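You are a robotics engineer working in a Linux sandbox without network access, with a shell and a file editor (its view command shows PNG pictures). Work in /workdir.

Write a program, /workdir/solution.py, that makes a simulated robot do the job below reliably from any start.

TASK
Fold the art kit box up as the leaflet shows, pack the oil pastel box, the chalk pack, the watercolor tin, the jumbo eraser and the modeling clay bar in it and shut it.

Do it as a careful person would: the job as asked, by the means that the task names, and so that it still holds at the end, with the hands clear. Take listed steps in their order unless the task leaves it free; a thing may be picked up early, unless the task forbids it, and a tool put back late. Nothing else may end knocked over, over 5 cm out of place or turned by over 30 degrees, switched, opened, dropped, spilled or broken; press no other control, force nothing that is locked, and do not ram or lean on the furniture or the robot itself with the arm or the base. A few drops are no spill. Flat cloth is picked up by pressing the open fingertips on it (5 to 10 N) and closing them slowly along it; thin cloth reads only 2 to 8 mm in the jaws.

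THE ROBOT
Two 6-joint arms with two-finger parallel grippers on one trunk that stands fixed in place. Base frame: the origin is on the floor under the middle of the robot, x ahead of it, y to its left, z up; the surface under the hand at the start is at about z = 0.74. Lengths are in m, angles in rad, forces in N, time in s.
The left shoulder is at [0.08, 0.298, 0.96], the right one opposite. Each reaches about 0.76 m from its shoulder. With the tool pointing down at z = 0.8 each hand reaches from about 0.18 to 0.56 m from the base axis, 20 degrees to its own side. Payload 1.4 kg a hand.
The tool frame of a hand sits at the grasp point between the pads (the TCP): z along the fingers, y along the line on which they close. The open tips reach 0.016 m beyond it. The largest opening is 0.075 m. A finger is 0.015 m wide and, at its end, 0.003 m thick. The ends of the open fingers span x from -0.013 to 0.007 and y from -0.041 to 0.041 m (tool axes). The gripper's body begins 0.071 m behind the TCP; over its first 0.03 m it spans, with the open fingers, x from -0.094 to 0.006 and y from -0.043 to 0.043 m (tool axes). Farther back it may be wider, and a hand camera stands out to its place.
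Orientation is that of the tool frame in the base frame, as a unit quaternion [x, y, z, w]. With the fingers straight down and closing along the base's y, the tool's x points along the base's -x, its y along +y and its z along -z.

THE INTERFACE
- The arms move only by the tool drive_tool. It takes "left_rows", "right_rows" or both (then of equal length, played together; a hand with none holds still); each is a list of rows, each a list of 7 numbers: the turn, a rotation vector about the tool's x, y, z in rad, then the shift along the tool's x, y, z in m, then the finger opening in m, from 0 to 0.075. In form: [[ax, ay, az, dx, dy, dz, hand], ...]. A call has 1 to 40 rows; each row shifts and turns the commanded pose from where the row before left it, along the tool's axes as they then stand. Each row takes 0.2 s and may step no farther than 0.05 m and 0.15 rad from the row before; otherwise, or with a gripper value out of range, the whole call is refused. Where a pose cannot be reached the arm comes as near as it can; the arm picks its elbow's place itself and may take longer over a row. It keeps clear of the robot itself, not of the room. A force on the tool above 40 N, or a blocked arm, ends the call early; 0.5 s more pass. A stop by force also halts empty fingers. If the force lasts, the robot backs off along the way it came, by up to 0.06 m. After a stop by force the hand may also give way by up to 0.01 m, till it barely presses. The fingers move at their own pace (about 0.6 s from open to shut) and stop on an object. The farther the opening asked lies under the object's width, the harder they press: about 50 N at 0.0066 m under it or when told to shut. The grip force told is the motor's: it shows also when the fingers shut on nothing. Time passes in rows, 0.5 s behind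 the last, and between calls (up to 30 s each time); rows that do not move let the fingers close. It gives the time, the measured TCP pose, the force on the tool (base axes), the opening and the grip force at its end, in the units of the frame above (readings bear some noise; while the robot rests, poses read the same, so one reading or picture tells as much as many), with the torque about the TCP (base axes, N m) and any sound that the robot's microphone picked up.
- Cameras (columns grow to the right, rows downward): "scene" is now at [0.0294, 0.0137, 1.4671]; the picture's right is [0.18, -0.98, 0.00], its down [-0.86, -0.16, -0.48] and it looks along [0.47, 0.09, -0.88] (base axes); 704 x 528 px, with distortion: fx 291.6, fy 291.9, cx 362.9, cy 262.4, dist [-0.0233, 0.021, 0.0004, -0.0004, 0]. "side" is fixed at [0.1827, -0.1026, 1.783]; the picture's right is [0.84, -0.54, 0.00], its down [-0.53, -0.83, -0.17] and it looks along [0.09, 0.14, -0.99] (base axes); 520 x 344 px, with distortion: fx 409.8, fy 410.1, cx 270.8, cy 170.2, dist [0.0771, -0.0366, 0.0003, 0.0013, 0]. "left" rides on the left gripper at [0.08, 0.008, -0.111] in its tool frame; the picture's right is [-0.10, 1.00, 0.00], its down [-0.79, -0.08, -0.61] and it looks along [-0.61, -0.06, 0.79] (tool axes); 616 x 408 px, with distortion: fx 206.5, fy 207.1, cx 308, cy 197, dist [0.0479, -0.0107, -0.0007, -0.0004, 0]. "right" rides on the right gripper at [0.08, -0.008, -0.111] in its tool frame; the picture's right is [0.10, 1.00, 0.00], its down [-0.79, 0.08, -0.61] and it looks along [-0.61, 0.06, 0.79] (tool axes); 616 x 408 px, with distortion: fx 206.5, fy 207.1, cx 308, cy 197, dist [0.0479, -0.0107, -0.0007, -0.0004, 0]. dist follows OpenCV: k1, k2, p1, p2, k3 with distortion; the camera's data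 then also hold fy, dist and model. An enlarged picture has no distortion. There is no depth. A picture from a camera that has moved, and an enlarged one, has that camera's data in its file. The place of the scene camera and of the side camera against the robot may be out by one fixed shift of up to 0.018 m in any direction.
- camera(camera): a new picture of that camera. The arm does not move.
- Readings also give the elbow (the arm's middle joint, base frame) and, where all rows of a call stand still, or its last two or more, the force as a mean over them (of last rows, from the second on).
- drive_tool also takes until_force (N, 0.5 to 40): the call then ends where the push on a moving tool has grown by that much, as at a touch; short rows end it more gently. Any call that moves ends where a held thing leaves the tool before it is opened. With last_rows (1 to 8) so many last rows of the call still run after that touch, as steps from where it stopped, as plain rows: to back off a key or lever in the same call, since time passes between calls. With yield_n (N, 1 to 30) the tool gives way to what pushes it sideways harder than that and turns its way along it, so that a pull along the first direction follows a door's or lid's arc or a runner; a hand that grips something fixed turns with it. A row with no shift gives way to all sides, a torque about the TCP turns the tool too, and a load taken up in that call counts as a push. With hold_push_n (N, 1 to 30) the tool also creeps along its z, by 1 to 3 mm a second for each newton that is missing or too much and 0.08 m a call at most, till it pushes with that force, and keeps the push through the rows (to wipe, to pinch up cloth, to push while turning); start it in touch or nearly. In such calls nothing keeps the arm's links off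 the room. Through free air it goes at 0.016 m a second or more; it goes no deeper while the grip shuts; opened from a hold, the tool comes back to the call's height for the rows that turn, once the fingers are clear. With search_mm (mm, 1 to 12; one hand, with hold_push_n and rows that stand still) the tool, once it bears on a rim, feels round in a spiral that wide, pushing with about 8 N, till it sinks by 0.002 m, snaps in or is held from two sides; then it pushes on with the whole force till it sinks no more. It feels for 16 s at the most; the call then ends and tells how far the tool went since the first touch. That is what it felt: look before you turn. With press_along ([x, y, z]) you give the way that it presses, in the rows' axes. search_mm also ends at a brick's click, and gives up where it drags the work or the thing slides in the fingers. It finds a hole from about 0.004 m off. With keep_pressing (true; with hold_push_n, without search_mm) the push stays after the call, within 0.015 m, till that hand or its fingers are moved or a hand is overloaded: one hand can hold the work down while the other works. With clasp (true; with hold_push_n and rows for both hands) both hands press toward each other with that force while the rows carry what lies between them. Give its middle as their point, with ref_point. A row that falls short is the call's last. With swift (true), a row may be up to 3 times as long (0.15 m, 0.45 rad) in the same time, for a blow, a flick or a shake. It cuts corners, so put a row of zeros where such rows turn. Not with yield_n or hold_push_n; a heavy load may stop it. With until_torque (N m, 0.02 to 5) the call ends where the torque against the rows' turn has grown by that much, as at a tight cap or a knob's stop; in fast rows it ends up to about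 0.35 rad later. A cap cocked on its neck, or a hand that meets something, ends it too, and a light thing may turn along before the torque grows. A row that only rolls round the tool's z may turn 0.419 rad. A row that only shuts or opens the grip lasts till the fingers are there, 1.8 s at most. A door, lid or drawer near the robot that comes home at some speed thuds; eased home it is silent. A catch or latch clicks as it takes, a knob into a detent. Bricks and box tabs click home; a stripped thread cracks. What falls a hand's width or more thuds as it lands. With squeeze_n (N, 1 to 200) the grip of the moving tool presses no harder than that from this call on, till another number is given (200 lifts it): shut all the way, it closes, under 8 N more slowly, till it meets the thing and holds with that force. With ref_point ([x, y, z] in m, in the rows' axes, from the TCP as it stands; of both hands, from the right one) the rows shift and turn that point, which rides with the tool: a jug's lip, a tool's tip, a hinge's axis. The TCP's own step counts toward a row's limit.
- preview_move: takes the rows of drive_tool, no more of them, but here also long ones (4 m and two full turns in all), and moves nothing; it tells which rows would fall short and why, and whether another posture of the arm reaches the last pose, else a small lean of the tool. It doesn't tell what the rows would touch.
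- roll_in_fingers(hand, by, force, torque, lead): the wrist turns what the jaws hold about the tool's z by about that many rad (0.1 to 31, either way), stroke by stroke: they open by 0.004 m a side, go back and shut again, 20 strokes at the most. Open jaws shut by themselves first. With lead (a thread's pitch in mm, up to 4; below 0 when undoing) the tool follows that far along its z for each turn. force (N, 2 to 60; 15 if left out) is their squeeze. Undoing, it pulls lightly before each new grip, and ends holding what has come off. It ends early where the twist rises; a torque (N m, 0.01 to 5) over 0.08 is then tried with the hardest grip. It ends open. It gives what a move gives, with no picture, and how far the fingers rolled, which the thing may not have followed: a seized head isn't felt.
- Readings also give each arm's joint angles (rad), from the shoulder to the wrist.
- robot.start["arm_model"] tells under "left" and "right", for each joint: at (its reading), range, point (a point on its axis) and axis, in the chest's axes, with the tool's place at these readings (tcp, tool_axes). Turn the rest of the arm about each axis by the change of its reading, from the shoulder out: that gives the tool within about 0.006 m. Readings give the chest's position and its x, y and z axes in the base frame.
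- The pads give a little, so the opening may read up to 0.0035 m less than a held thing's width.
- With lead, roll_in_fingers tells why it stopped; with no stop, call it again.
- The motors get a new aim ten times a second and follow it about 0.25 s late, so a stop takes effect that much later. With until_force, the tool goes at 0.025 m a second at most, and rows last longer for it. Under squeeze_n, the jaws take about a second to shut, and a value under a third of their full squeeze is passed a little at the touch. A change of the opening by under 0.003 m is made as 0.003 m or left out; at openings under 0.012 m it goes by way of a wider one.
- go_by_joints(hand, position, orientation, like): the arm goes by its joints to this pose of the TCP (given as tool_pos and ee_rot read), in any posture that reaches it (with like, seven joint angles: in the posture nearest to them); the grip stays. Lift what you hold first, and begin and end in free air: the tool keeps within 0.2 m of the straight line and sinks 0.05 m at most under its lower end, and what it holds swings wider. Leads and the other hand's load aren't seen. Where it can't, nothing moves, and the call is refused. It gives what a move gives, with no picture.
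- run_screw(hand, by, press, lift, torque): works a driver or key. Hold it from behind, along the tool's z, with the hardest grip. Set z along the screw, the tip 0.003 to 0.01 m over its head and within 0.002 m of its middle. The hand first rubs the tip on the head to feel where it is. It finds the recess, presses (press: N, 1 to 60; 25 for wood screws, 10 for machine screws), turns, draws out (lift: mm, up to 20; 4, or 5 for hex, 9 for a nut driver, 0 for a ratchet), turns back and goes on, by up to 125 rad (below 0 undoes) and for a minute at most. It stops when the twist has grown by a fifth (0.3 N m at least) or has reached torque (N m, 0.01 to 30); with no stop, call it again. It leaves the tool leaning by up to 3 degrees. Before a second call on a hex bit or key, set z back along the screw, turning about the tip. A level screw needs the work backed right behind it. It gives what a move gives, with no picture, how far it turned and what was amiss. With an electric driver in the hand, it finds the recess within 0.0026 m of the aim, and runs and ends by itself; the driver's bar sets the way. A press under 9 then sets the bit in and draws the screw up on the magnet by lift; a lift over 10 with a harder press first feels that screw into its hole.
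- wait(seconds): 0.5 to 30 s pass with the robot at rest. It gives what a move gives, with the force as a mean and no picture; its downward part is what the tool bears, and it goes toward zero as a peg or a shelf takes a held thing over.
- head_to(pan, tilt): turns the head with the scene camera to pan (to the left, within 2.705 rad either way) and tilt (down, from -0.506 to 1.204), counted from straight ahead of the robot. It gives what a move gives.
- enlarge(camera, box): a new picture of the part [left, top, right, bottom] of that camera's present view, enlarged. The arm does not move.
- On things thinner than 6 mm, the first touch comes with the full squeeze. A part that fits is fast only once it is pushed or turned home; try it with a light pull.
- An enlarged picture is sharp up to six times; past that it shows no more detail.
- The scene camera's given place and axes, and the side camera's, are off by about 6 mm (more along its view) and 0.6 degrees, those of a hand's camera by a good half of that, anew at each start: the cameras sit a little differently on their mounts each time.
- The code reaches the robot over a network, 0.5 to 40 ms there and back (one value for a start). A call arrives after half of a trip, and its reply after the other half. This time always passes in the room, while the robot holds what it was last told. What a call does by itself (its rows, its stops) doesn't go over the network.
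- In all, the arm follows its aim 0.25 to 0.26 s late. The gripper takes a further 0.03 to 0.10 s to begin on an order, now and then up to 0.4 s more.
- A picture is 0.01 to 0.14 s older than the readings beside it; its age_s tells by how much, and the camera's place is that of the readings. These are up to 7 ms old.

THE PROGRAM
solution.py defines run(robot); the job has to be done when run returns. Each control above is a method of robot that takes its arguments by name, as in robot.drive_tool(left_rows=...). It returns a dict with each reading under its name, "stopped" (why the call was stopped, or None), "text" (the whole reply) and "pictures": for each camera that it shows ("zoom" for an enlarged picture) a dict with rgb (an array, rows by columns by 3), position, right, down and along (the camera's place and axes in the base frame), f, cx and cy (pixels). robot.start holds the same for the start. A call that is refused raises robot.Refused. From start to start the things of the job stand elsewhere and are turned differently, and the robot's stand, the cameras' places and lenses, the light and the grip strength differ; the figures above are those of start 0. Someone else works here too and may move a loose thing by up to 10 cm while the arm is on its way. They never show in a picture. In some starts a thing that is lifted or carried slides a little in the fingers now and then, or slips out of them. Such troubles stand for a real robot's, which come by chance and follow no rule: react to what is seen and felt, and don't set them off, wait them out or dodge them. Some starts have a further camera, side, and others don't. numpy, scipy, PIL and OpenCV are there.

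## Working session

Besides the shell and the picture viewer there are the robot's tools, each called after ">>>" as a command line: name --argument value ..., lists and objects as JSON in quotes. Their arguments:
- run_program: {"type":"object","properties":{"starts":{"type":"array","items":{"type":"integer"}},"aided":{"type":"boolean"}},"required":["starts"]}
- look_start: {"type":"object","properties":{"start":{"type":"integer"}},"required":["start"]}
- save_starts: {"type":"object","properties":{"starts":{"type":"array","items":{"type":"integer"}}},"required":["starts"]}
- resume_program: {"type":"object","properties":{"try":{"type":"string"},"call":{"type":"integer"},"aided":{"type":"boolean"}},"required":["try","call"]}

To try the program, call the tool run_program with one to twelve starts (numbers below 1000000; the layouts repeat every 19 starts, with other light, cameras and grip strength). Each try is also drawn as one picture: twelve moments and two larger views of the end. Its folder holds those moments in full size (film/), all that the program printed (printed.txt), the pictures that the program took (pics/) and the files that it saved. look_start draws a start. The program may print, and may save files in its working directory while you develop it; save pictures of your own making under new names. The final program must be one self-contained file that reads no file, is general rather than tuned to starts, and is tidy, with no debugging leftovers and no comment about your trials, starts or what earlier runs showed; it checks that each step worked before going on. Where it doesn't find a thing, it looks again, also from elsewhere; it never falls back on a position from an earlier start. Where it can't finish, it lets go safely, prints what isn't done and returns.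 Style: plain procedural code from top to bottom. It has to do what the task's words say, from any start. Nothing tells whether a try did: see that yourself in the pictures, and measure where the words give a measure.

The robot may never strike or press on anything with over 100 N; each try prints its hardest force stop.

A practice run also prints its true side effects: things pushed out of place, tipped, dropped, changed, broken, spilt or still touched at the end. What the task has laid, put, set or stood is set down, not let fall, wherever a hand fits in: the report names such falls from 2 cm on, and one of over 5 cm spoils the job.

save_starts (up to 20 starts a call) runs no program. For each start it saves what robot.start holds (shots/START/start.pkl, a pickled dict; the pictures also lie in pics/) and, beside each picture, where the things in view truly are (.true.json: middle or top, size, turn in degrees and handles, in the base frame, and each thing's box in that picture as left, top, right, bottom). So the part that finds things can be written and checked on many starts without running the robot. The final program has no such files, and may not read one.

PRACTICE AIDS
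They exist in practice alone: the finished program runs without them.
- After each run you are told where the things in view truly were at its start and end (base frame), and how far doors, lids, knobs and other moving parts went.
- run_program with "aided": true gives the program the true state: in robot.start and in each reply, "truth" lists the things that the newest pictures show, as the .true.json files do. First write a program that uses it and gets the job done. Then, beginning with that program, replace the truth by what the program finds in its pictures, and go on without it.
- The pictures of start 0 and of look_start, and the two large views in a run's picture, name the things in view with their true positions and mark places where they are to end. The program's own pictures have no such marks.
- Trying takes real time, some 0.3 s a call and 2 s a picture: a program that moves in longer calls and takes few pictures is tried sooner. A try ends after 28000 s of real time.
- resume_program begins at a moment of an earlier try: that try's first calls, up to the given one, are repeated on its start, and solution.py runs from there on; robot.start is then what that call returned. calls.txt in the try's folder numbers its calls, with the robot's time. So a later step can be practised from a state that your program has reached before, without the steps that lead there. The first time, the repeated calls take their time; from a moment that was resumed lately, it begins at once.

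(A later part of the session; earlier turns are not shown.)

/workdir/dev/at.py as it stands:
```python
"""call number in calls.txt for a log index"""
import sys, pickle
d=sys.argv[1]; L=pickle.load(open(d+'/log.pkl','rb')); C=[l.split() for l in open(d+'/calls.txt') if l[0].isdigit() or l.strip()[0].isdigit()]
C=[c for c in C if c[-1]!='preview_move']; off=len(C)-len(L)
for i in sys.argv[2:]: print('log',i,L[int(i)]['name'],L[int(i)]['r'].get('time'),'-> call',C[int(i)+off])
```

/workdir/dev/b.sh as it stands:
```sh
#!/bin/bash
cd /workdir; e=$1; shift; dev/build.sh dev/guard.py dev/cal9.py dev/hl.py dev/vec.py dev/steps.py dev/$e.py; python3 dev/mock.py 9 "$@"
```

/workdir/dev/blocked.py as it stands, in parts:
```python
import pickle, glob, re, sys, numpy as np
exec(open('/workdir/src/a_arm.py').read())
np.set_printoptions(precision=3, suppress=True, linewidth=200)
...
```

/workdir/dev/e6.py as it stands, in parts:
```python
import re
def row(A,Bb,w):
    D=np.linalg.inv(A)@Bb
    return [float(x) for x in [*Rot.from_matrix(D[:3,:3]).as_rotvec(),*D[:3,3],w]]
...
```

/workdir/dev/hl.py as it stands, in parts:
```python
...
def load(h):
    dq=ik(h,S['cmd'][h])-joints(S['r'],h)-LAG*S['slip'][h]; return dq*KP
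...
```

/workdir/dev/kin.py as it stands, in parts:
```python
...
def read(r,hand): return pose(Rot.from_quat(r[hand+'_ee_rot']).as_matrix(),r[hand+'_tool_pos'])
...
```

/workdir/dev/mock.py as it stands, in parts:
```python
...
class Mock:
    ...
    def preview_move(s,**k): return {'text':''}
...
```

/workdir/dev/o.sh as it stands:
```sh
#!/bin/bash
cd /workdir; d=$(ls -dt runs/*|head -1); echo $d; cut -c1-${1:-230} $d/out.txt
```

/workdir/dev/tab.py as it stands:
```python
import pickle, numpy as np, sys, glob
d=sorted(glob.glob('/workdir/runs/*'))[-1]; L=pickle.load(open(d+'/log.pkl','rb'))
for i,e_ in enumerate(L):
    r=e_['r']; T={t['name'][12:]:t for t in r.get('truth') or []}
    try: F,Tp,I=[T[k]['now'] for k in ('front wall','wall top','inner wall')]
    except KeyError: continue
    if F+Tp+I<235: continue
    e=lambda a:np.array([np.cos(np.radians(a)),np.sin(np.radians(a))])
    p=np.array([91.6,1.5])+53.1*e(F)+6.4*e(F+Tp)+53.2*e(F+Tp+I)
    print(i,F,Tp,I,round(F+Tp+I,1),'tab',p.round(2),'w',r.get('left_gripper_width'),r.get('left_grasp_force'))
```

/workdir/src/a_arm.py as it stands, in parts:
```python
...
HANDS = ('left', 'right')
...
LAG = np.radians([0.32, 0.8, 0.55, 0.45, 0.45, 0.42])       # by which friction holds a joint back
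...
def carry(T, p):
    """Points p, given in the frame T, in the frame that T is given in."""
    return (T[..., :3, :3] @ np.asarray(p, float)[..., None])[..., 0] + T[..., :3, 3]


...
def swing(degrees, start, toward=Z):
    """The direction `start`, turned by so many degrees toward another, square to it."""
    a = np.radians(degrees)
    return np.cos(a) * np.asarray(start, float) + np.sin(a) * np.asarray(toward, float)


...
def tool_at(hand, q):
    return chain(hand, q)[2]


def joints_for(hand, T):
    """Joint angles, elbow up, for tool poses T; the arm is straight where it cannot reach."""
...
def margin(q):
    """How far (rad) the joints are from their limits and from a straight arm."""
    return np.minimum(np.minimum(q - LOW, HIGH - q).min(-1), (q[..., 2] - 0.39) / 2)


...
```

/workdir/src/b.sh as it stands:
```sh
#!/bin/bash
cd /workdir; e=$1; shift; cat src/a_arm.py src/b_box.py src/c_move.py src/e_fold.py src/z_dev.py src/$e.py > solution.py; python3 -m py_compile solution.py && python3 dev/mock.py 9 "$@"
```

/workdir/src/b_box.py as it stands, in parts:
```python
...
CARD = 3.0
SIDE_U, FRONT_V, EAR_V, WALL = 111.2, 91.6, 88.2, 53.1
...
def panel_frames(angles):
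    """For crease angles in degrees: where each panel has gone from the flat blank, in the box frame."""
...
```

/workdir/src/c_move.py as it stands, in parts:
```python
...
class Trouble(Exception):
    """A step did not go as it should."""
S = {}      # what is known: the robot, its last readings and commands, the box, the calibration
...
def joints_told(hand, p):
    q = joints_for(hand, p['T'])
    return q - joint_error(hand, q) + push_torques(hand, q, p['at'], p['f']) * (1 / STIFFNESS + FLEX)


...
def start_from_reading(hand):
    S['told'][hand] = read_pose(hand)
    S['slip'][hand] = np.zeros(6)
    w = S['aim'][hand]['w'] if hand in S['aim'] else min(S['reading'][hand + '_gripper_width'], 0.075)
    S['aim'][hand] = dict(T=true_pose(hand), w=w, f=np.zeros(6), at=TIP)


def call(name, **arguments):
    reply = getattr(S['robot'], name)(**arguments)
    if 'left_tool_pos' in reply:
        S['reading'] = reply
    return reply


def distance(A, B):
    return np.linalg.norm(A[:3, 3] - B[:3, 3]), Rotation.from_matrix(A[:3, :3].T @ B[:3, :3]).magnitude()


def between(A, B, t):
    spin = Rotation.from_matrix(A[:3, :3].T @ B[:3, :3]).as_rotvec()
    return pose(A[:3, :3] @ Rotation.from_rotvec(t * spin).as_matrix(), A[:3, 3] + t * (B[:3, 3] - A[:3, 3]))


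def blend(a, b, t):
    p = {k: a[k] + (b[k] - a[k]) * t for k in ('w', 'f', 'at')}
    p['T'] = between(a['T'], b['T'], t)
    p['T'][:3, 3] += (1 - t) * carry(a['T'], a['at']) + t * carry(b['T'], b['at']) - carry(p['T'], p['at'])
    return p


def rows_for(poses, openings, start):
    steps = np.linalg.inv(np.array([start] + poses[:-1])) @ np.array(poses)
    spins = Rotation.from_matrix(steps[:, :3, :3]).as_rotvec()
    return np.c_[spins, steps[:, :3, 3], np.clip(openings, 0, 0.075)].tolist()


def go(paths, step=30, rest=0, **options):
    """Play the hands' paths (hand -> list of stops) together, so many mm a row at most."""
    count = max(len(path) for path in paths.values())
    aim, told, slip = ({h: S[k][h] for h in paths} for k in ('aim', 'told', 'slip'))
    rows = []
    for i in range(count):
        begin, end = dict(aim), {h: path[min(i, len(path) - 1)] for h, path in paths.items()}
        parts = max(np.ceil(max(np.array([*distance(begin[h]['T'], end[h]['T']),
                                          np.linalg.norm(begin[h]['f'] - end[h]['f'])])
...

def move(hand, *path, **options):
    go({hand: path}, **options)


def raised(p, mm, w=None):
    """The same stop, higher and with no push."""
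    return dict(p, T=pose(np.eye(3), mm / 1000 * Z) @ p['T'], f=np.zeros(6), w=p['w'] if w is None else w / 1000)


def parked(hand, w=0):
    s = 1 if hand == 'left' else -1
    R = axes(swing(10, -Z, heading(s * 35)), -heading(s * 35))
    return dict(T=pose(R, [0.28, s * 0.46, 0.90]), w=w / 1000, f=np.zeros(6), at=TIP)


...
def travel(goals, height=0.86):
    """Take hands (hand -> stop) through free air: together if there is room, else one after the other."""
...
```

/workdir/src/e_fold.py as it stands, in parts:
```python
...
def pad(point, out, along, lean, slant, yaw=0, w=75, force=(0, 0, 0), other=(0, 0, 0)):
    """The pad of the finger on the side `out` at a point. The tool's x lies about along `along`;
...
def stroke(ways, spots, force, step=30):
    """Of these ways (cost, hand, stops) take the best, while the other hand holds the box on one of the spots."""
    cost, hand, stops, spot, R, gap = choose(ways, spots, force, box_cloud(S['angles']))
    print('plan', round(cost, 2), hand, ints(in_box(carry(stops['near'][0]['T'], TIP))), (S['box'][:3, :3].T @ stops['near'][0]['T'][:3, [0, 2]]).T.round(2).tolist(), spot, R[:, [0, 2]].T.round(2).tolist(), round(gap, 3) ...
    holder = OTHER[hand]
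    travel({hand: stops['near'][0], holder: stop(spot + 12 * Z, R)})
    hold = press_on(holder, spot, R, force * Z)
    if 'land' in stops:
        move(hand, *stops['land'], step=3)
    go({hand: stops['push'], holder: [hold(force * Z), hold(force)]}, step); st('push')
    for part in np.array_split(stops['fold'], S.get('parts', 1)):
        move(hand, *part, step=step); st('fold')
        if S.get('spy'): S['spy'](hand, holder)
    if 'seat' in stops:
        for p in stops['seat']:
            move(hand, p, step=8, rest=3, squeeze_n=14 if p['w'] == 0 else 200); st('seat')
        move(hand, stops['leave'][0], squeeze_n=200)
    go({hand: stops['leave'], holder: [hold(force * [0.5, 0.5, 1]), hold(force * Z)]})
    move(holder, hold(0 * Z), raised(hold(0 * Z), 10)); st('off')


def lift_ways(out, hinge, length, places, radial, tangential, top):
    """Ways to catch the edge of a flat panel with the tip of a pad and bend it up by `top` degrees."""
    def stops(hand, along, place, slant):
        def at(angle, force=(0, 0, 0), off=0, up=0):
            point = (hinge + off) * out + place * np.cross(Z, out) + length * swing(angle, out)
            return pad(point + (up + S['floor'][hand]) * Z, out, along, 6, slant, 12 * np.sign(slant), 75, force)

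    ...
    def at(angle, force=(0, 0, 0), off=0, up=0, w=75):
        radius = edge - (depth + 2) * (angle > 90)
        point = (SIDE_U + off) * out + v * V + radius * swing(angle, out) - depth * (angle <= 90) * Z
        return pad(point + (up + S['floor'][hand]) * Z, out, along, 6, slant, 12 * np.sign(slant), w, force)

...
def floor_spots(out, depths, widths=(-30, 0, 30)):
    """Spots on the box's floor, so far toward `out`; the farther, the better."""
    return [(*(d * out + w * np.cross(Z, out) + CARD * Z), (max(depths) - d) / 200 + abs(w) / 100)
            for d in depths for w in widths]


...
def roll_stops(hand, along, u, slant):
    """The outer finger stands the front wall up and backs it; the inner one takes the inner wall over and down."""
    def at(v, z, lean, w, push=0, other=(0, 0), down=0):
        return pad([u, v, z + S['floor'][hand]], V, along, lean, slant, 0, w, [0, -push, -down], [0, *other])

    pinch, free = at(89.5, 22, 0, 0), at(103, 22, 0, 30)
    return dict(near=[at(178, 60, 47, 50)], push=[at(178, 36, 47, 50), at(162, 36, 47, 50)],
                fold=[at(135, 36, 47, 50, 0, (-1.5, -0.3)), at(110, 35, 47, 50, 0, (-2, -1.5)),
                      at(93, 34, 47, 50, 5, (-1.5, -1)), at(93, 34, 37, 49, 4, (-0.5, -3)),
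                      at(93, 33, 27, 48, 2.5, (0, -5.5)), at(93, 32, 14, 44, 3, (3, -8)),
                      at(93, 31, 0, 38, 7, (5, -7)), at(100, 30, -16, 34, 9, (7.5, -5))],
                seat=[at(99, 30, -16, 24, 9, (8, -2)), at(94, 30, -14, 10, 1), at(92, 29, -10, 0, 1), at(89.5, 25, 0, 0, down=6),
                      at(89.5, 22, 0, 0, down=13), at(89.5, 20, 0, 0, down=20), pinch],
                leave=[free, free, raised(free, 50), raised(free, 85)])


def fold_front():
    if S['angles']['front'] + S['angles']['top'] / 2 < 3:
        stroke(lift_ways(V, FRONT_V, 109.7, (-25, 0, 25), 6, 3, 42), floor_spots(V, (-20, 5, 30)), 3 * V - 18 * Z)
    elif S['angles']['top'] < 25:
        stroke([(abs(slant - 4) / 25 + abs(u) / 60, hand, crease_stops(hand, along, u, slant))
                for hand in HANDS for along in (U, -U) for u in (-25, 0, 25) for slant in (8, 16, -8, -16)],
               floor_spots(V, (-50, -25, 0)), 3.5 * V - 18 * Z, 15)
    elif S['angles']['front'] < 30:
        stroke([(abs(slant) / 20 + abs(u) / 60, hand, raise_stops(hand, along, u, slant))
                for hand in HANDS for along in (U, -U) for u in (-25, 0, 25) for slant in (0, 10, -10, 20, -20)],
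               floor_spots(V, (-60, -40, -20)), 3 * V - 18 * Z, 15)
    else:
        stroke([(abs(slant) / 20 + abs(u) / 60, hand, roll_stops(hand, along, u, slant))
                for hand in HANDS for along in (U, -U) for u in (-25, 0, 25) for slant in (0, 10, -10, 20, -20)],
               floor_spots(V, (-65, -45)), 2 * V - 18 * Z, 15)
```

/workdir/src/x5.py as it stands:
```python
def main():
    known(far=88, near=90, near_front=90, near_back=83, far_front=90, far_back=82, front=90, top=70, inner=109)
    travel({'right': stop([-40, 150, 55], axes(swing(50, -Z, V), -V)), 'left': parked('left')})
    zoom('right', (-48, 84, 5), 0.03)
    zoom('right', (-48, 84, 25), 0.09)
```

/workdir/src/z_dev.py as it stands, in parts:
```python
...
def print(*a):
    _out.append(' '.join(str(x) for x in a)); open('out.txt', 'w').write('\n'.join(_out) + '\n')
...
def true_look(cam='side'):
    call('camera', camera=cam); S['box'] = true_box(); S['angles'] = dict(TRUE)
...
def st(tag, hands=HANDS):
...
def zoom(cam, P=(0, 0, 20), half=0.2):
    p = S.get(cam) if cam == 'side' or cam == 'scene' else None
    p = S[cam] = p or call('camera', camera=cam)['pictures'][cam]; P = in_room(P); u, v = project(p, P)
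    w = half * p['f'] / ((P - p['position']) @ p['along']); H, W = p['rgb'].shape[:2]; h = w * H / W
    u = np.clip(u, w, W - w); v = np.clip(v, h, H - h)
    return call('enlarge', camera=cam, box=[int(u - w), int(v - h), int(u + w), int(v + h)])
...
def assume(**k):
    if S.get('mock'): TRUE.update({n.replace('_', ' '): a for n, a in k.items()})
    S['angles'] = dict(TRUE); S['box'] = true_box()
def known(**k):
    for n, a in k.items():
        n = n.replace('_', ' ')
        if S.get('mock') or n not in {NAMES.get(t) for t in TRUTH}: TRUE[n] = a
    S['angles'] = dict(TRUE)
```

```bash
cd /workdir; python3 - <<'E'
import pickle
L=pickle.load(open('runs/072_start9/log.pkl','rb'))
r=L[8]['r']; print(r['stopped']); print(r['right_force'], r['right_tool_pos'], L[7]['r']['right_force'], L[7]['r']['right_tool_pos'], len(L[8]['kw']['left_rows']), r['time']-L[7]['r']['time'])
E
python3 - <<'E'
c=open('/workdir/src/c_move.py').read()
i=c.index('def go(paths'); j=c.index('def move(hand')
c=c[:i]+'''def play(states, holding, options):
    """Drive through these states (hand -> told pose, aim, friction) in rows of the allowed size."""
    rows, before = [], S['told']
    for state in states:
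        splits = int(max(max(np.array(distance(before[h], state[h][0])) / [0.0495, 0.149]) for h in state)) + 1
        rows += [{h: (between(before[h], told, k / splits), aim, slip) for h, (told, aim, slip) in state.items()}
                 for k in range(1, splits + 1)]
        before = {h: state[h][0] for h in state}
    for first in range(0, len(rows), 40):
        part = rows[first:first + 40]
        arguments = {h + '_rows': rows_for([row[h][0] for row in part], [row[h][1]['w'] for row in part],
                                           S['told'][h]) for h in part[0]}
        answer = S['robot'].preview_move(**arguments)['text']
        if 'fall short' in answer:
            raise Trouble('no way for the arms: ' + answer[:200])
        stopped = call('drive_tool', **arguments, **options)['stopped']
        done = re.search(r'row (\\d+)', stopped or '')
        done = min(int(done[1]), len(part)) if done else len(part)
        for h in part[0]:
            S['told'][h], S['aim'][h], S['slip'][h] = part[done - 1][h]
        if stopped:
            idle = {h: (S['told'][h], S['aim'][h], S['slip'][h]) for h in HANDS}
            for h in HANDS:
                start_from_reading(h)
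            if holding or 'left the tool' not in stopped:
                raise Trouble(stopped)
            return play([idle | row for row in rows[first + done:]] or [idle], holding, options)


def go(paths, step=30, rest=0, holding=False, **options):
    """Play the hands' paths (hand -> list of stops) together, so many mm a row at most."""
    aim, slip = ({h: S[k][h] for h in paths} for k in ('aim', 'slip'))
    states = []
    for i in range(max(len(path) for path in paths.values())):
        begin, end = dict(aim), {h: path[min(i, len(path) - 1)] for h, path in paths.items()}
        parts = max(np.ceil(max(np.array([*distance(begin[h]['T'], end[h]['T']),
                                          np.linalg.norm(begin[h]['f'] - end[h]['f'])])
                                / [step / 1000, 0.125, 3])) for h in paths)
        for t in np.arange(1, max(parts, 1) + 1) / max(parts, 1):
            states.append({})
            for h in paths:
                p = blend(begin[h], end[h], t)
                moved = joints_for(h, p['T']) - joints_for(h, aim[h]['T'])
                aim[h], slip[h] = p, np.clip(slip[h] + moved / 0.002, -1, 1)
                q = joints_told(h, p) + LAG * slip[h]
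                if min(margin(q), margin(joints_for(h, p['T']))) < 0.005:
                    raise Trouble(f'the {h} hand cannot reach')
                states[-1][h] = tool_at(h, q), p, slip[h]
    play(states + states[-1:] * rest, holding, options)


'''+c[j:]
open('/workdir/src/c_move.py','w').write(c)
a=open('/workdir/src/a_arm.py').read()
a='import re\n\n'+a
open('/workdir/src/a_arm.py','w').write(a)
E
src/b.sh x2 runs/065_start9 20
```

```text
stopped in row 9 (left hand): the held thing left the tool; the commanded pose is now the measured one
[0.7, 0.2, 0.4] [0.3809, -0.1895, 0.7613] [-2.1, -0.8, 18.6] [0.3823, -0.192, 0.7587] 9 2.8000000000000114
plan 1.43 left [-28 161 78] [[-0.98, -0.0, -0.17], [0.12, -0.73, -0.67]] [  0. -65.   3.] [[-0.5, 0.86, 0.14], [-0.07, 0.12, -0.99]] 0.022
call 10 {'ARMS': np.float64(0.008)}
mock ok 24 calls 32 s
```

>>> resume_program --try "runs/065_start9" --call 256 --aided true

```text
start 9: the program ran to its end; ended at 382 s after 40 calls; force stops 0; side effects: none; picture: runs/073_start9/film.png
truly, at the start (base frame, m): art kit box middle [0.394, -0.123, 0.741], turned 172.0 degrees; oil pastel box middle [0.494, 0.243, 0.754], turned -76.0 degrees; art kit box inside top [0.394, -0.125, 0.743], turned 172.0 degrees; chalk pack middle [0.416, 0.239, 0.755], turned -80.0 degrees; watercolor tin middle [0.347, 0.213, 0.753], turned -76.0 degrees; jumbo eraser middle [0.281, 0.212, 0.754], turned -80.0 degrees; modeling clay bar middle [0.227, 0.188, 0.755], turned -76.0 degrees; art kit box right side middle [0.257, -0.105, 0.741], turned to 0.0 degrees (shut 90.0, open 0.0); art kit box right front ear middle [0.273, 0.012, 0.741], turned to -0.0 degrees (shut 90.0, open 0.0); art kit box front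 wall middle [0.41, -0.006, 0.741], turned to -0.0 degrees (shut 90.0, open 0.0); art kit box wall top middle [0.414, 0.024, 0.741], turned to -0.0 degrees (shut 90.0, open 0.0); supplies mat middle [0.366, 0.223, 0.742], turned -78.0 degrees; art kit box right back ear middle [0.242, -0.221, 0.741], turned to 0.0 degrees (shut 90.0, open 0.0); art kit box inner wall middle [0.418, 0.053, 0.741], turned to -0.0 degrees (shut 90.0, open 0.0); art kit box back wall middle [0.378, -0.24, 0.741], turned to -0.0 degrees (shut 90.0, open 0.0); art kit box left front ear middle [0.546, -0.025, 0.741], turned to -0.0 degrees (shut 90.0, open 0.0)
truly, at the end (base frame, m): art kit box middle [0.395, -0.121, 0.741], turned 171.0 degrees; oil pastel box middle [0.494, 0.243, 0.754], turned -76.0 degrees; art kit box inside top [0.395, -0.123, 0.743], turned 171.0 degrees; chalk pack middle [0.416, 0.239, 0.755], turned -80.0 degrees; watercolor tin middle [0.347, 0.213, 0.753], turned -76.0 degrees; jumbo eraser middle [0.281, 0.212, 0.754], turned -80.0 degrees; modeling clay bar middle [0.227, 0.188, 0.755], turned -76.0 degrees; art kit box lid flap middle [0.344, -0.457, 0.741], turned to 0.0 degrees (shut 90.0, open 0.0); art kit box right lid wing middle [0.233, -0.334, 0.742], turned to 0.0 degrees (shut 90.0, open 0.0); art kit box lid middle [0.36, -0.35, 0.742], turned to -0.1 degrees (shut 90.0, open 0.0); art kit box left lid wing middle [0.486, -0.373, 0.742], turned to 0.0 degrees (shut 90.0, open 0.0); art kit box back wall middle [0.377, -0.238, 0.742], turned to 0.1 degrees (shut 90.0, open 0.0); art kit box right back ear middle [0.299, -0.2, 0.769], turned to 83.0 degrees (shut 90.0, open 0.0); supplies mat middle [0.366, 0.223, 0.742], turned -78.0 degrees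; art kit box left back ear middle [0.464, -0.225, 0.77], turned to 81.6 degrees (shut 90.0, open 0.0); art kit box right side middle [0.284, -0.105, 0.768], turned to 87.9 degrees (shut 90.0, open 0.0)
truly, parts that move: art kit box right side turns from 90 (shut) to 0 (open) degrees: 0 at the start, 0 to 91.4 on the way, 87.9 at the end; art kit box right front ear turns from 90 (shut) to 0 (open) degrees: -0 at the start, -0 to 100.9 on the way, 86 at the end; art kit box front wall turns from 90 (shut) to 0 (open) degrees: -0 at the start, -0 to 91.4 on the way, 51.5 at the end; art kit box wall top turns from 90 (shut) to 0 (open) degrees: -0 at the start, -0 to 98.7 on the way, 54.1 at the end; art kit box right back ear turns from 90 (shut) to 0 (open) degrees: 0 at the start, 0 to 83.1 on the way, 83 at the end; art kit box inner wall turns from 90 (shut) to 0 (open) degrees: -0 at the start, -0 to 104.3 on the way, 60.6 at the end; art kit box back wall turns from 90 (shut) to 0 (open) degrees: -0 at the start, -0 to 2.3 on the way, 0.1 at the end; art kit box left front ear turns from 90 (shut) to 0 (open) degrees: -0 at the start, -0 to 101.7 on the way, 89.6 at the end
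```

```bash
cd /workdir; dev/o.sh ; python3 dev/tab.py
```

```text
runs/073_start9
plan 1.43 left [-28 161 78] [[-0.98, -0.0, -0.17], [0.12, -0.73, -0.67]] [  0. -65.   3.] [[-0.5, 0.86, 0.14], [-0.07, 0.12, -0.99]] 0.022
6 push |l [-28 161 35] e[-3 -1 -1] F[0 0 0] w50 |r [-1 -66 3] e[-1 -1 4] F[-0 2 -18] w0 |box [-0 0 1] -9 0 far=83 near=84 far_front=83 near_front=82 far_back=82 near_back=83 front=43 top=53 inner=1
7 fold |l [-27 90 37] e[-2 -3 3] F[1 -5 -6] w50 |r [-1 -67 3] e[-1 -2 4] F[-0 2 -18] w0 |box [-0 0 1] -8 0 far_front=102 near_front=101 front=91 top=62 inner=10
8 fold |l [-31 94 35] e[-6 -6 5] F[1 0 -6] w34 |r [-1 -67 3] e[-1 -2 4] F[-0 3 -19] w0 |box [-0 0 1] -9 0 near=91 far_front=92 near_front=92 front=90 top=99 inner=47
9 seat |l [-29 96 35] e[-4 -3 5] F[1 -0 -5] w26 |r [-1 -67 3] e[-1 -2 4] F[-0 3 -19] w0 |box [-0 0 1] -9 0 top=98 inner=60
10 seat |l [-30 90 41] e[-5 -4 11] F[2 0 -3] w15 |r [-1 -67 4] e[-1 -2 4] F[-0 3 -19] w0 |box [1 0 5] -9 2 top=70 inner=103 back=2
11 seat |l [-29 87 33] e[-4 -5 4] F[1 -0 -1] w14 |r [-1 -67 3] e[-1 -2 4] F[-0 3 -19] w0 |box [1 0 1] -9 0 far_front=90 near_front=90 inner=104 back=0
12 seat |l [-28 87 32] e[-3 -3 7] F[1 0 -9] w11 |r [-1 -66 3] e[-1 -1 4] F[-0 3 -19] w0 |box [1 0 1] -9 0 near=90 front=89 top=71 inner=103
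13 seat |l [-28 86 32] e[-3 -3 10] F[1 0 -16] w11 |r [-1 -66 3] e[-1 -1 4] F[-0 2 -18] w0 |box [1 0 1] -9 0 
14 seat |l [-29 86 29] e[-4 -4 9] F[1 1 -23] w12 |r [-1 -66 3] e[-1 -1 4] F[-0 2 -18] w0 |box [1 0 1] -9 0 
15 seat |l [-29 87 29] e[-4 -3 7] F[1 1 -2] w11 |r [-1 -66 3] e[-1 -1 4] F[-0 3 -19] w0 |box [1 0 1] -9 0 
18 off |l [-28 103 105] e[-3 0 -2] F[0 1 2] w30 |r [-1 -67 8] e[-1 -2 -1] F[-0 0 -1] w0 |box [1 0 1] -9 0 far=86 near=88 near_front=86 front=53 top=54 inner=61
box 0.395 -0.121 -9 far=86 near=88 far_front=90 near_front=86 far_back=82 near_back=83 front=53 top=54 inner=61
8 90.5 98.7 47.4 236.6 tab [55.53  9.16] w 0.0343 2.4
9 90.5 97.5 59.9 247.9 tab [64.78  4.42] w 0.0258 12.0
10 90.5 70.0 103.0 263.5 tab [79.08  3.88] w 0.0146 29.6
11 90.5 69.4 104.3 264.2 tab [79.75  3.87] w 0.0139 12.8
12 89.4 71.0 103.1 263.5 tab [80.1   3.89] w 0.0112 14.3
13 89.4 71.0 103.1 263.5 tab [80.1   3.89] w 0.0112 14.4
14 89.5 71.0 103.2 263.7 tab [80.19  3.86] w 0.0116 15.0
15 89.5 70.8 103.6 263.9 tab [80.38  3.86] w 0.0112 14.5
16 89.4 70.7 103.6 263.7 tab [80.3  3.9] w 0.0303 0.1
17 89.4 70.8 103.5 263.7 tab [80.3   3.89] w 0.0303 0.1
```

```bash
cd /workdir; python3 - <<'E'
e=open('src/e_fold.py').read()
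i=e.index('    pinch, free = at(89.5'); j=e.index('def fold_front')
e=e[:i]+'''    free = at(103, 20, 0, 30)
    return dict(near=[at(180, 58, 50, 54)], push=[at(180, 33, 50, 54), at(164, 33, 50, 54)],
                fold=[at(135, 32, 50, 54, 0, (-1.5, -0.3)), at(110, 31, 50, 54, 0, (-2, -1.5)),
                      at(93, 29, 51, 54, 5, (-1.5, -1.5)), at(93, 29, 41, 53, 4, (-0.5, -4)),
                      at(93, 28, 31, 52, 2.5, (0, -6.5)), at(93, 27, 18, 47, 3, (3, -8.5)),
                      at(93, 26, 3, 38, 7, (5, -8)), at(100, 25, -14, 34, 9, (7.5, -7)),
                      at(99, 25, -14, 22, 9, (8, -7)), at(94, 25, -12, 8, 1, down=8), at(94, 25, -12, 8, 1, down=8)],
                seat=[at(92, 25, 0, 4, 1, down=6), at(89.5, 20, 0, 0, down=8),
                      at(89.5, 15, 0, 0, down=15), at(89.5, 15, 0, 0, down=22), at(89.5, 20, 0, 0)],
                leave=[free, free, raised(free, 55), raised(free, 90)])


'''+e[j:]
e=e.replace("squeeze_n=14 if","squeeze_n=12 if")
open('src/e_fold.py','w').write(e)
E
src/b.sh x2 runs/065_start9 20
```

```text
plan 1.35 left [-4 163 78] [[-0.98, -0.0, -0.17], [0.11, -0.77, -0.63]] [  0. -45.   3.] [[-0.94, 0.32, 0.09], [0.0, 0.28, -0.96]] 0.023
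mock ok 22 calls 31 s
```

>>> resume_program --try "runs/065_start9" --call 256 --aided true

```text
start 9: the program ran to its end; ended at 380 s after 36 calls; force stops 0; side effects: none; picture: runs/074_start9/film.png
truly, at the start (base frame, m): art kit box middle [0.394, -0.123, 0.741], turned 172.0 degrees; oil pastel box middle [0.494, 0.243, 0.754], turned -76.0 degrees; art kit box inside top [0.394, -0.125, 0.743], turned 172.0 degrees; chalk pack middle [0.416, 0.239, 0.755], turned -80.0 degrees; watercolor tin middle [0.347, 0.213, 0.753], turned -76.0 degrees; jumbo eraser middle [0.281, 0.212, 0.754], turned -80.0 degrees; modeling clay bar middle [0.227, 0.188, 0.755], turned -76.0 degrees; art kit box right side middle [0.257, -0.105, 0.741], turned to 0.0 degrees (shut 90.0, open 0.0); art kit box right front ear middle [0.273, 0.012, 0.741], turned to -0.0 degrees (shut 90.0, open 0.0); art kit box front wall middle [0.41, -0.006, 0.741], turned to -0.0 degrees (shut 90.0, open 0.0); art kit box wall top middle [0.414, 0.024, 0.741], turned to -0.0 degrees (shut 90.0, open 0.0); supplies mat middle [0.366, 0.223, 0.742], turned -78.0 degrees; art kit box right back ear middle [0.242, -0.221, 0.741], turned to 0.0 degrees (shut 90.0, open 0.0); art kit box inner wall middle [0.418, 0.053, 0.741], turned to -0.0 degrees (shut 90.0, open 0.0); art kit box back wall middle [0.378, -0.24, 0.741], turned to -0.0 degrees (shut 90.0, open 0.0); art kit box left front ear middle [0.546, -0.025, 0.741], turned to -0.0 degrees (shut 90.0, open 0.0)
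truly, at the end (base frame, m): art kit box middle [0.395, -0.122, 0.741], turned 171.0 degrees; oil pastel box middle [0.494, 0.243, 0.754], turned -76.0 degrees; art kit box inside top [0.395, -0.124, 0.743], turned 171.0 degrees; chalk pack middle [0.416, 0.239, 0.755], turned -80.0 degrees; watercolor tin middle [0.347, 0.213, 0.753], turned -76.0 degrees; jumbo eraser middle [0.281, 0.212, 0.754], turned -80.0 degrees; modeling clay bar middle [0.227, 0.188, 0.755], turned -76.0 degrees; art kit box lid flap middle [0.343, -0.458, 0.742], turned to 0.0 degrees (shut 90.0, open 0.0); art kit box right lid wing middle [0.233, -0.334, 0.742], turned to 0.0 degrees (shut 90.0, open 0.0); art kit box lid middle [0.36, -0.351, 0.742], turned to -0.1 degrees (shut 90.0, open 0.0); art kit box left lid wing middle [0.486, -0.374, 0.742], turned to 0.0 degrees (shut 90.0, open 0.0); art kit box back wall middle [0.377, -0.239, 0.742], turned to 0.1 degrees (shut 90.0, open 0.0); art kit box right back ear middle [0.299, -0.2, 0.769], turned to 83.0 degrees (shut 90.0, open 0.0); supplies mat middle [0.366, 0.223, 0.742], turned -78.0 degrees; art kit box left back ear middle [0.464, -0.226, 0.769], turned to 81.6 degrees (shut 90.0, open 0.0); art kit box right side middle [0.284, -0.105, 0.768], turned to 87.8 degrees (shut 90.0, open 0.0)
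truly, parts that move: art kit box right side turns from 90 (shut) to 0 (open) degrees: 0 at the start, 0 to 90.6 on the way, 87.8 at the end; art kit box right front ear turns from 90 (shut) to 0 (open) degrees: -0 at the start, -0 to 92.6 on the way, 85.7 at the end; art kit box front wall turns from 90 (shut) to 0 (open) degrees: -0 at the start, -0 to 90.6 on the way, 52 at the end; art kit box wall top turns from 90 (shut) to 0 (open) degrees: -0 at the start, -0 to 98.4 on the way, 52.7 at the end; art kit box right back ear turns from 90 (shut) to 0 (open) degrees: 0 at the start, 0 to 83.1 on the way, 83 at the end; art kit box inner wall turns from 90 (shut) to 0 (open) degrees: -0 at the start, -0 to 116.3 on the way, 64.4 at the end; art kit box back wall turns from 90 (shut) to 0 (open) degrees: -0 at the start, -0 to 0.2 on the way, 0.1 at the end; art kit box left front ear turns from 90 (shut) to 0 (open) degrees: -0 at the start, -0 to 92.6 on the way, 89.5 at the end
```

```bash
cd /workdir; dev/o.sh ; python3 dev/tab.py
```

```text
runs/074_start9
plan 1.35 left [-4 163 78] [[-0.98, -0.0, -0.17], [0.11, -0.77, -0.63]] [  0. -45.   3.] [[-0.94, 0.32, 0.09], [0.0, 0.28, -0.96]] 0.023
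6 push |l [-5 164 32] e[-5 0 -1] F[0 0 0] w54 |r [-0 -47 3] e[-0 -2 4] F[-0 3 -19] w0 |box [-0 0 1] -9 0 far=83 near=84 far_front=83 near_front=82 far_back=82 near_back=83 front=43 top=53 inner=1
7 fold |l [-6 97 19] e[-6 4 -8] F[0 1 -7] w47 |r [-0 -47 3] e[-0 -2 4] F[-0 3 -19] w0 |box [-0 0 1] -9 0 near=91 far_front=93 near_front=93 front=91 top=98 inner=29
8 fold |l [-6 91 19] e[-6 -3 -6] F[1 0 -6] w13 |r [-0 -47 3] e[-0 -2 4] F[-0 3 -19] w0 |box [1 -1 1] -9 0 far_front=90 near_front=90 top=70 inner=110
9 seat |l [-4 89 18] e[-4 -3 -7] F[0 -0 -4] w8 |r [0 -47 3] e[0 -2 4] F[-0 3 -19] w0 |box [1 -1 1] -9 0 top=63 inner=116
10 seat |l [-5 87 17] e[-5 -2 -3] F[0 1 -7] w8 |r [0 -47 3] e[0 -2 4] F[-0 3 -19] w0 |box [1 -1 1] -9 0 
11 seat |l [-4 86 18] e[-4 -3 3] F[1 1 -16] w8 |r [0 -47 3] e[0 -2 4] F[-0 3 -19] w0 |box [1 -1 1] -9 0 
12 seat |l [-5 86 18] e[-5 -3 3] F[0 1 -23] w8 |r [0 -47 3] e[0 -2 4] F[-0 3 -19] w0 |box [1 -1 1] -9 0 top=65 inner=115
13 seat |l [-5 88 17] e[-5 -1 -3] F[0 1 1] w8 |r [0 -47 3] e[0 -2 4] F[-0 3 -19] w0 |box [1 -1 1] -9 0 
16 off |l [-4 100 108] e[-4 -3 -2] F[1 0 0] w30 |r [-2 -49 8] e[-2 -4 -2] F[-0 1 -1] w0 |box [1 -1 1] -9 0 far=88 near=88 near_front=86 front=52 top=53 inner=64
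box 0.395 -0.122 -9 far=88 near=88 far_front=90 near_front=86 far_back=82 near_back=83 front=52 top=53 inner=64
8 90.5 70.1 110.0 270.6 tab [85.66  3.53] w 0.0129 34.2
9 90.3 63.4 116.3 270.0 tab [85.58  4.23] w 0.0085 32.4
10 90.3 63.5 116.2 270.0 tab [85.58  4.22] w 0.0085 32.4
11 90.3 64.0 115.8 270.1 tab [85.65  4.17] w 0.0085 32.1
12 90.2 64.8 115.0 270.0 tab [85.61  4.1 ] w 0.0085 32.4
13 90.2 65.2 114.6 270.0 tab [85.6   4.06] w 0.0085 32.2
14 87.8 67.7 88.1 243.6 tab [64.16  9.56] w 0.0296 0.5
```

```bash
cd /workdir; python3 - <<'E'
e=open('src/e_fold.py').read()
i=e.index('                seat=[at(92, 25'); j=e.index('def fold_front')
e=e[:i]+'''                seat=[at(97, 25, -17, 12, 1, down=10), at(100, 26, -21, 15, 1, down=12), at(103, 27, -25, 18, 1, down=14), at(105, 27, -25, 22, 1, down=14), at(106, 27, -25, 26, 1, down=8)],
                leave=[at(107, 27, -15, 32), free, raised(free, 55), raised(free, 90)])


'''+e[j:]
e=e.replace(", squeeze_n=12 if p['w'] == 0 else 200","").replace("        move(hand, stops['leave'][0], squeeze_n=200)\n","")
e=e.replace("free = at(103, 20, 0, 30)","free = at(105, 27, 0, 34)")
open('src/e_fold.py','w').write(e)
E
src/b.sh x2 runs/065_start9 20
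```

```text
plan 1.57 left [-7 163 77] [[-0.94, -0.0, -0.34], [0.22, -0.77, -0.6]] [  0. -65.   3.] [[-0.76, 0.6, 0.26], [-0.14, 0.24, -0.96]] 0.023
mock ok 21 calls 29 s
```

>>> resume_program --try "runs/065_start9" --call 256 --aided true

```text
start 9: the program ran to its end; ended at 378 s after 34 calls; force stops 0; side effects: none; picture: runs/075_start9/film.png
truly, at the start (base frame, m): art kit box middle [0.394, -0.123, 0.741], turned 172.0 degrees; oil pastel box middle [0.494, 0.243, 0.754], turned -76.0 degrees; art kit box inside top [0.394, -0.125, 0.743], turned 172.0 degrees; chalk pack middle [0.416, 0.239, 0.755], turned -80.0 degrees; watercolor tin middle [0.347, 0.213, 0.753], turned -76.0 degrees; jumbo eraser middle [0.281, 0.212, 0.754], turned -80.0 degrees; modeling clay bar middle [0.227, 0.188, 0.755], turned -76.0 degrees; art kit box right side middle [0.257, -0.105, 0.741], turned to 0.0 degrees (shut 90.0, open 0.0); art kit box right front ear middle [0.273, 0.012, 0.741], turned to -0.0 degrees (shut 90.0, open 0.0); art kit box front wall middle [0.41, -0.006, 0.741], turned to -0.0 degrees (shut 90.0, open 0.0); art kit box wall top middle [0.414, 0.024, 0.741], turned to -0.0 degrees (shut 90.0, open 0.0); supplies mat middle [0.366, 0.223, 0.742], turned -78.0 degrees; art kit box right back ear middle [0.242, -0.221, 0.741], turned to 0.0 degrees (shut 90.0, open 0.0); art kit box inner wall middle [0.418, 0.053, 0.741], turned to -0.0 degrees (shut 90.0, open 0.0); art kit box back wall middle [0.378, -0.24, 0.741], turned to -0.0 degrees (shut 90.0, open 0.0); art kit box left front ear middle [0.546, -0.025, 0.741], turned to -0.0 degrees (shut 90.0, open 0.0)
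truly, at the end (base frame, m): art kit box middle [0.395, -0.122, 0.741], turned 171.0 degrees; oil pastel box middle [0.494, 0.243, 0.754], turned -76.0 degrees; art kit box inside top [0.395, -0.124, 0.743], turned 171.0 degrees; chalk pack middle [0.416, 0.239, 0.755], turned -80.0 degrees; watercolor tin middle [0.347, 0.213, 0.753], turned -76.0 degrees; jumbo eraser middle [0.281, 0.212, 0.754], turned -80.0 degrees; modeling clay bar middle [0.227, 0.188, 0.755], turned -76.0 degrees; art kit box lid flap middle [0.345, -0.458, 0.742], turned to 0.0 degrees (shut 90.0, open 0.0); art kit box right lid wing middle [0.234, -0.335, 0.742], turned to 0.0 degrees (shut 90.0, open 0.0); art kit box lid middle [0.361, -0.351, 0.742], turned to -0.1 degrees (shut 90.0, open 0.0); art kit box left lid wing middle [0.487, -0.373, 0.742], turned to 0.0 degrees (shut 90.0, open 0.0); art kit box back wall middle [0.378, -0.239, 0.742], turned to 0.1 degrees (shut 90.0, open 0.0); supplies mat middle [0.366, 0.223, 0.742], turned -78.0 degrees; art kit box right back ear middle [0.3, -0.201, 0.768], turned to 83.0 degrees (shut 90.0, open 0.0); art kit box left back ear middle [0.463, -0.225, 0.768], turned to 82.0 degrees (shut 90.0, open 0.0); art kit box right side middle [0.285, -0.105, 0.768], turned to 90.3 degrees (shut 90.0, open 0.0)
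truly, parts that move: art kit box right side turns from 90 (shut) to 0 (open) degrees: 0 at the start, 0 to 90.4 on the way, 90.3 at the end; art kit box right front ear turns from 90 (shut) to 0 (open) degrees: -0 at the start, -0 to 91.8 on the way, 89.6 at the end; art kit box front wall turns from 90 (shut) to 0 (open) degrees: -0 at the start, -0 to 90.5 on the way, 89.5 at the end; art kit box wall top turns from 90 (shut) to 0 (open) degrees: -0 at the start, -0 to 98.1 on the way, 81.6 at the end; art kit box right back ear turns from 90 (shut) to 0 (open) degrees: 0 at the start, 0 to 83.1 on the way, 83 at the end; art kit box inner wall turns from 90 (shut) to 0 (open) degrees: -0 at the start, -0 to 110.3 on the way, 97.5 at the end; art kit box back wall turns from 90 (shut) to 0 (open) degrees: -0 at the start, -0 to 0.5 on the way, 0.1 at the end; art kit box left front ear turns from 90 (shut) to 0 (open) degrees: -0 at the start, -0 to 92.3 on the way, 90 at the end
```

```bash
cd /workdir; dev/o.sh ; python3 dev/tab.py
```

```text
runs/075_start9
plan 1.57 left [-7 163 77] [[-0.94, -0.0, -0.34], [0.22, -0.77, -0.6]] [  0. -65.   3.] [[-0.76, 0.6, 0.26], [-0.14, 0.24, -0.96]] 0.023
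6 push |l [-2 163 32] e[-2 -1 -1] F[-0 1 1] w54 |r [-2 -64 4] e[-2 1 5] F[-0 2 -19] w0 |box [1 0 1] -8 0 far=84 near=84 far_front=83 near_front=82 far_back=82 near_back=83 front=43 top=53 inner=1
7 fold |l [-11 97 15] e[-11 4 -12] F[1 2 -7] w48 |r [-2 -64 5] e[-2 1 5] F[-0 2 -19] w0 |box [1 0 1] -8 0 near=90 far_front=92 near_front=92 far_back=84 front=90 top=98 inner=36
8 fold |l [-14 92 14] e[-14 -2 -11] F[1 0 -4] w13 |r [-1 -65 4] e[-1 0 5] F[-0 2 -19] w0 |box [1 -1 2] -9 0 far_front=90 near_front=90 top=70 inner=110
   ! 9 ['heard: click, click']
9 seat |l [-15 95 14] e[-15 -2 -11] F[1 0 -4] w17 |r [-1 -65 4] e[-1 0 5] F[-0 2 -19] w0 |box [1 -1 2] -9 0 top=81 inner=100
10 seat |l [-15 97 14] e[-15 -3 -12] F[2 -0 -6] w20 |r [-1 -65 4] e[-1 0 5] F[-0 2 -19] w0 |box [1 -1 1] -9 0 
11 seat |l [-16 99 15] e[-16 -4 -12] F[2 -1 -7] w24 |r [-1 -65 4] e[-1 -0 5] F[-1 2 -19] w0 |box [1 -1 1] -9 0 
12 seat |l [-16 102 15] e[-16 -3 -12] F[3 -1 -10] w25 |r [-1 -65 4] e[-1 -0 5] F[-1 3 -20] w0 |box [1 -1 1] -9 0 
13 seat |l [-16 104 17] e[-16 -2 -10] F[2 -1 -6] w27 |r [-1 -65 4] e[-1 0 5] F[-0 2 -20] w0 |box [1 -1 1] -9 0 top=82
15 off |l [-0 109 114] e[-0 4 -3] F[-0 -0 1] w35 |r [-4 -65 10] e[-4 -0 0] F[-0 -0 -1] w0 |box [1 -1 1] -9 0 far=90 far_back=82 front=90 inner=98
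box 0.395 -0.122 -9 far=90 near=90 far_front=90 near_front=90 far_back=82 near_back=83 front=90 top=82 inner=98
8 90.5 69.8 110.3 270.6 tab [85.67  3.56] w 0.0133 33.3
9 90.5 80.8 99.6 270.9 tab [85.65  2.37] w 0.017 31.8
10 90.5 81.1 99.3 270.9 tab [85.64  2.34] w 0.0204 35.7
11 90.5 81.5 99.0 271.0 tab [85.73  2.3 ] w 0.0238 35.1
12 90.5 81.5 98.9 270.9 tab [85.63  2.3 ] w 0.0248 16.5
13 90.5 81.7 98.7 270.9 tab [85.63  2.27] w 0.0269 6.0
14 89.5 81.6 97.5 268.6 tab [84.44  2.4 ] w 0.035 0.0
15 89.5 81.6 97.5 268.6 tab [84.44  2.4 ] w 0.035 0.1
```

```bash
cd /workdir
python3 dev/at.py runs/075_start9 15; python3 - <<'E'
e=open('/workdir/src/e_fold.py').read()
e+='''

def on_panel(name, point, **angles):
    """Where a point (u, v) of the flat blank has gone, with these creases at other angles than now."""
    return carry(panel_frames(S['angles'] | angles)[name], [*point, CARD / 2])


def lid_stops(hand, along, u, slant):
    """A pad behind the edge of the lid's flap stands the back wall up, and the lid with it."""
    def at(back, lid, force=0, off=0, up=0):
        angle = back + lid
        edge = on_panel('flap', (u, -361.7), back=back, lid=lid, flap=lid / 6)
        depth = min(edge[2] - CARD / 2, 25)
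        point = edge - depth * swing(max(angle, 90), -V) - (1.5 + off) * V + (up + S['floor'][hand]) * Z
        push = 1.3 * swing(angle + 90, -V) - 3.5 * max(np.cos(np.radians(angle)), 0) * swing(angle, -V)
        return pad(point, -V, along, 6, slant, 0, 75, force * push)

    now = S['angles']['back']
    return dict(near=[at(now, 0, off=14, up=35)], push=[at(now, 0, off=14, up=4), at(now, 0, 0.5, up=4)],
                fold=[at(back, 11, 1) for back in np.linspace(now + 4, 91, 9)] + [at(91, 24, 1.2)],
                leave=[at(80, 14, 0.7), at(60, 8, 0.3), at(46, 4, off=10), at(46, 4, off=10, up=45)])


def fold_back():
    spots = floor_spots(-V, (-40, -10, 20))
    if S['angles']['back'] < 3:
        stroke(lift_ways(-V, FRONT_V, 270, (-40, 0, 40), 4, 1.3, 42), spots, -2 * V - 16 * Z)
    else:
        stroke([(abs(slant) / 20 + abs(u) / 100, hand, lid_stops(hand, along, u, slant))
                for hand in HANDS for along in (U, -U) for u in (-40, 0, 40) for slant in (0, 12, -12)],
               spots, -1.5 * V - 16 * Z)
'''
e=e.replace("        if S.get('spy'): S['spy'](hand, holder)\n","        if S.get('spy'): S['spy'](hand, holder)\n    if S.get('dwell'): call('wait', seconds=S['dwell']); st('dwell')\n")
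open('/workdir/src/e_fold.py','w').write(e)
open('/workdir/src/x5.py','w').write('''def main():
    known(far=90, near=90, near_front=90, near_back=83, far_front=90, far_back=82, front=90, top=82, inner=98)
    S['parts'] = 2
    fold_back(); assume(back=7)
    fold_back(); call('camera', camera='side'); st('set')
    for d in (10, 30, 30):
        S['parts'] = 1; S['dwell'] = d; assume(back=45); fold_back(); call('camera', camera='side'); st('set')
    travel({h: parked(h) for h in HANDS}); true_look(); zoom('side', (0, -100, 50), 0.3); zoom('scene', (0, -100, 50), 0.3)
''')
E
src/b.sh x5 runs/075_start9 15
```

```text
log 15 drive_tool 373.8 -> call ['283', '373.8', 's', 'drive_tool']
plan 1.02 right [7 -334 12] [[-0.97, 0.21, -0.14], [0.16, 0.07, -0.98]] [  0. -20.   3.] [[-0.91, 0.0, -0.41], [0.41, 0.0, -0.91]] 0.107
plan 1.72 right [-1 -338 45] [[-0.98, 0.0, -0.21], [0.21, 0.1, -0.97]] [ 0. 10.  3.] [[-0.31, 0.91, -0.26], [0.64, 0.0, -0.77]] 0.036
plan 1.72 right [-1 -261 203] [[-0.98, 0.0, -0.21], [0.21, 0.1, -0.97]] [ 0. 10.  3.] [[-0.31, 0.91, -0.26], [0.64, 0.0, -0.77]] 0.036
plan 1.72 right [-1 -261 203] [[-0.98, 0.0, -0.21], [0.21, 0.1, -0.97]] [ 0. 10.  3.] [[-0.31, 0.91, -0.26], [0.64, 0.0, -0.77]] 0.036
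plan 1.72 right [-1 -261 203] [[-0.98, 0.0, -0.21], [0.21, 0.1, -0.97]] [ 0. 10.  3.] [[-0.31, 0.91, -0.26], [0.64, 0.0, -0.77]] 0.036
mock ok 49 calls 79 s
```

>>> resume_program --try "runs/075_start9" --call 283 --aided true

```text
start 9: the program ran to its end; ended at 528 s after 89 calls; force stops 0; side effects: none; picture: runs/076_start9/film.png
truly, at the start (base frame, m): art kit box middle [0.394, -0.123, 0.741], turned 172.0 degrees; oil pastel box middle [0.494, 0.243, 0.754], turned -76.0 degrees; art kit box inside top [0.394, -0.125, 0.743], turned 172.0 degrees; chalk pack middle [0.416, 0.239, 0.755], turned -80.0 degrees; watercolor tin middle [0.347, 0.213, 0.753], turned -76.0 degrees; jumbo eraser middle [0.281, 0.212, 0.754], turned -80.0 degrees; modeling clay bar middle [0.227, 0.188, 0.755], turned -76.0 degrees; art kit box right side middle [0.257, -0.105, 0.741], turned to 0.0 degrees (shut 90.0, open 0.0); art kit box right front ear middle [0.273, 0.012, 0.741], turned to -0.0 degrees (shut 90.0, open 0.0); art kit box front wall middle [0.41, -0.006, 0.741], turned to -0.0 degrees (shut 90.0, open 0.0); art kit box wall top middle [0.414, 0.024, 0.741], turned to -0.0 degrees (shut 90.0, open 0.0); supplies mat middle [0.366, 0.223, 0.742], turned -78.0 degrees; art kit box right back ear middle [0.242, -0.221, 0.741], turned to 0.0 degrees (shut 90.0, open 0.0); art kit box inner wall middle [0.418, 0.053, 0.741], turned to -0.0 degrees (shut 90.0, open 0.0); art kit box back wall middle [0.378, -0.24, 0.741], turned to -0.0 degrees (shut 90.0, open 0.0); art kit box left front ear middle [0.546, -0.025, 0.741], turned to -0.0 degrees (shut 90.0, open 0.0)
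truly, at the end (base frame, m): art kit box middle [0.397, -0.121, 0.741], turned 171.0 degrees; oil pastel box middle [0.494, 0.243, 0.754], turned -76.0 degrees; art kit box inside top [0.396, -0.123, 0.743], turned 171.0 degrees; chalk pack middle [0.416, 0.239, 0.755], turned -80.0 degrees; watercolor tin middle [0.347, 0.213, 0.753], turned -76.0 degrees; jumbo eraser middle [0.281, 0.212, 0.754], turned -80.0 degrees; modeling clay bar middle [0.227, 0.188, 0.755], turned -76.0 degrees; art kit box lid flap middle [0.347, -0.446, 0.81], turned to 1.2 degrees (shut 90.0, open 0.0); art kit box right lid wing middle [0.235, -0.329, 0.774], turned to 0.0 degrees (shut 90.0, open 0.0); art kit box lid middle [0.362, -0.345, 0.773], turned to 17.7 degrees (shut 90.0, open 0.0); art kit box left lid wing middle [0.488, -0.368, 0.774], turned to 0.0 degrees (shut 90.0, open 0.0); art kit box back wall middle [0.379, -0.238, 0.742], turned to 2.1 degrees (shut 90.0, open 0.0); supplies mat middle [0.366, 0.223, 0.742], turned -78.0 degrees; art kit box right back ear middle [0.301, -0.2, 0.768], turned to 83.1 degrees (shut 90.0, open 0.0); art kit box left back ear middle [0.464, -0.225, 0.768], turned to 81.8 degrees (shut 90.0, open 0.0); art kit box right side middle [0.286, -0.104, 0.768], turned to 89.8 degrees (shut 90.0, open 0.0)
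truly, parts that move: art kit box right side turns from 90 (shut) to 0 (open) degrees: 0 at the start, 0 to 90.4 on the way, 89.8 at the end; art kit box right front ear turns from 90 (shut) to 0 (open) degrees: -0 at the start, -0 to 91.8 on the way, 89.6 at the end; art kit box front wall turns from 90 (shut) to 0 (open) degrees: -0 at the start, -0 to 90.5 on the way, 89.5 at the end; art kit box wall top turns from 90 (shut) to 0 (open) degrees: -0 at the start, -0 to 98.1 on the way, 81.9 at the end; art kit box right back ear turns from 90 (shut) to 0 (open) degrees: 0 at the start, 0 to 83.1 on the way, 83.1 at the end; art kit box inner wall turns from 90 (shut) to 0 (open) degrees: -0 at the start, -0 to 110.3 on the way, 97.2 at the end; art kit box back wall turns from 90 (shut) to 0 (open) degrees: -0 at the start, -1 to 18.5 on the way, 2.1 at the end; art kit box left front ear turns from 90 (shut) to 0 (open) degrees: -0 at the start, -0 to 92.3 on the way, 89.6 at the end
```

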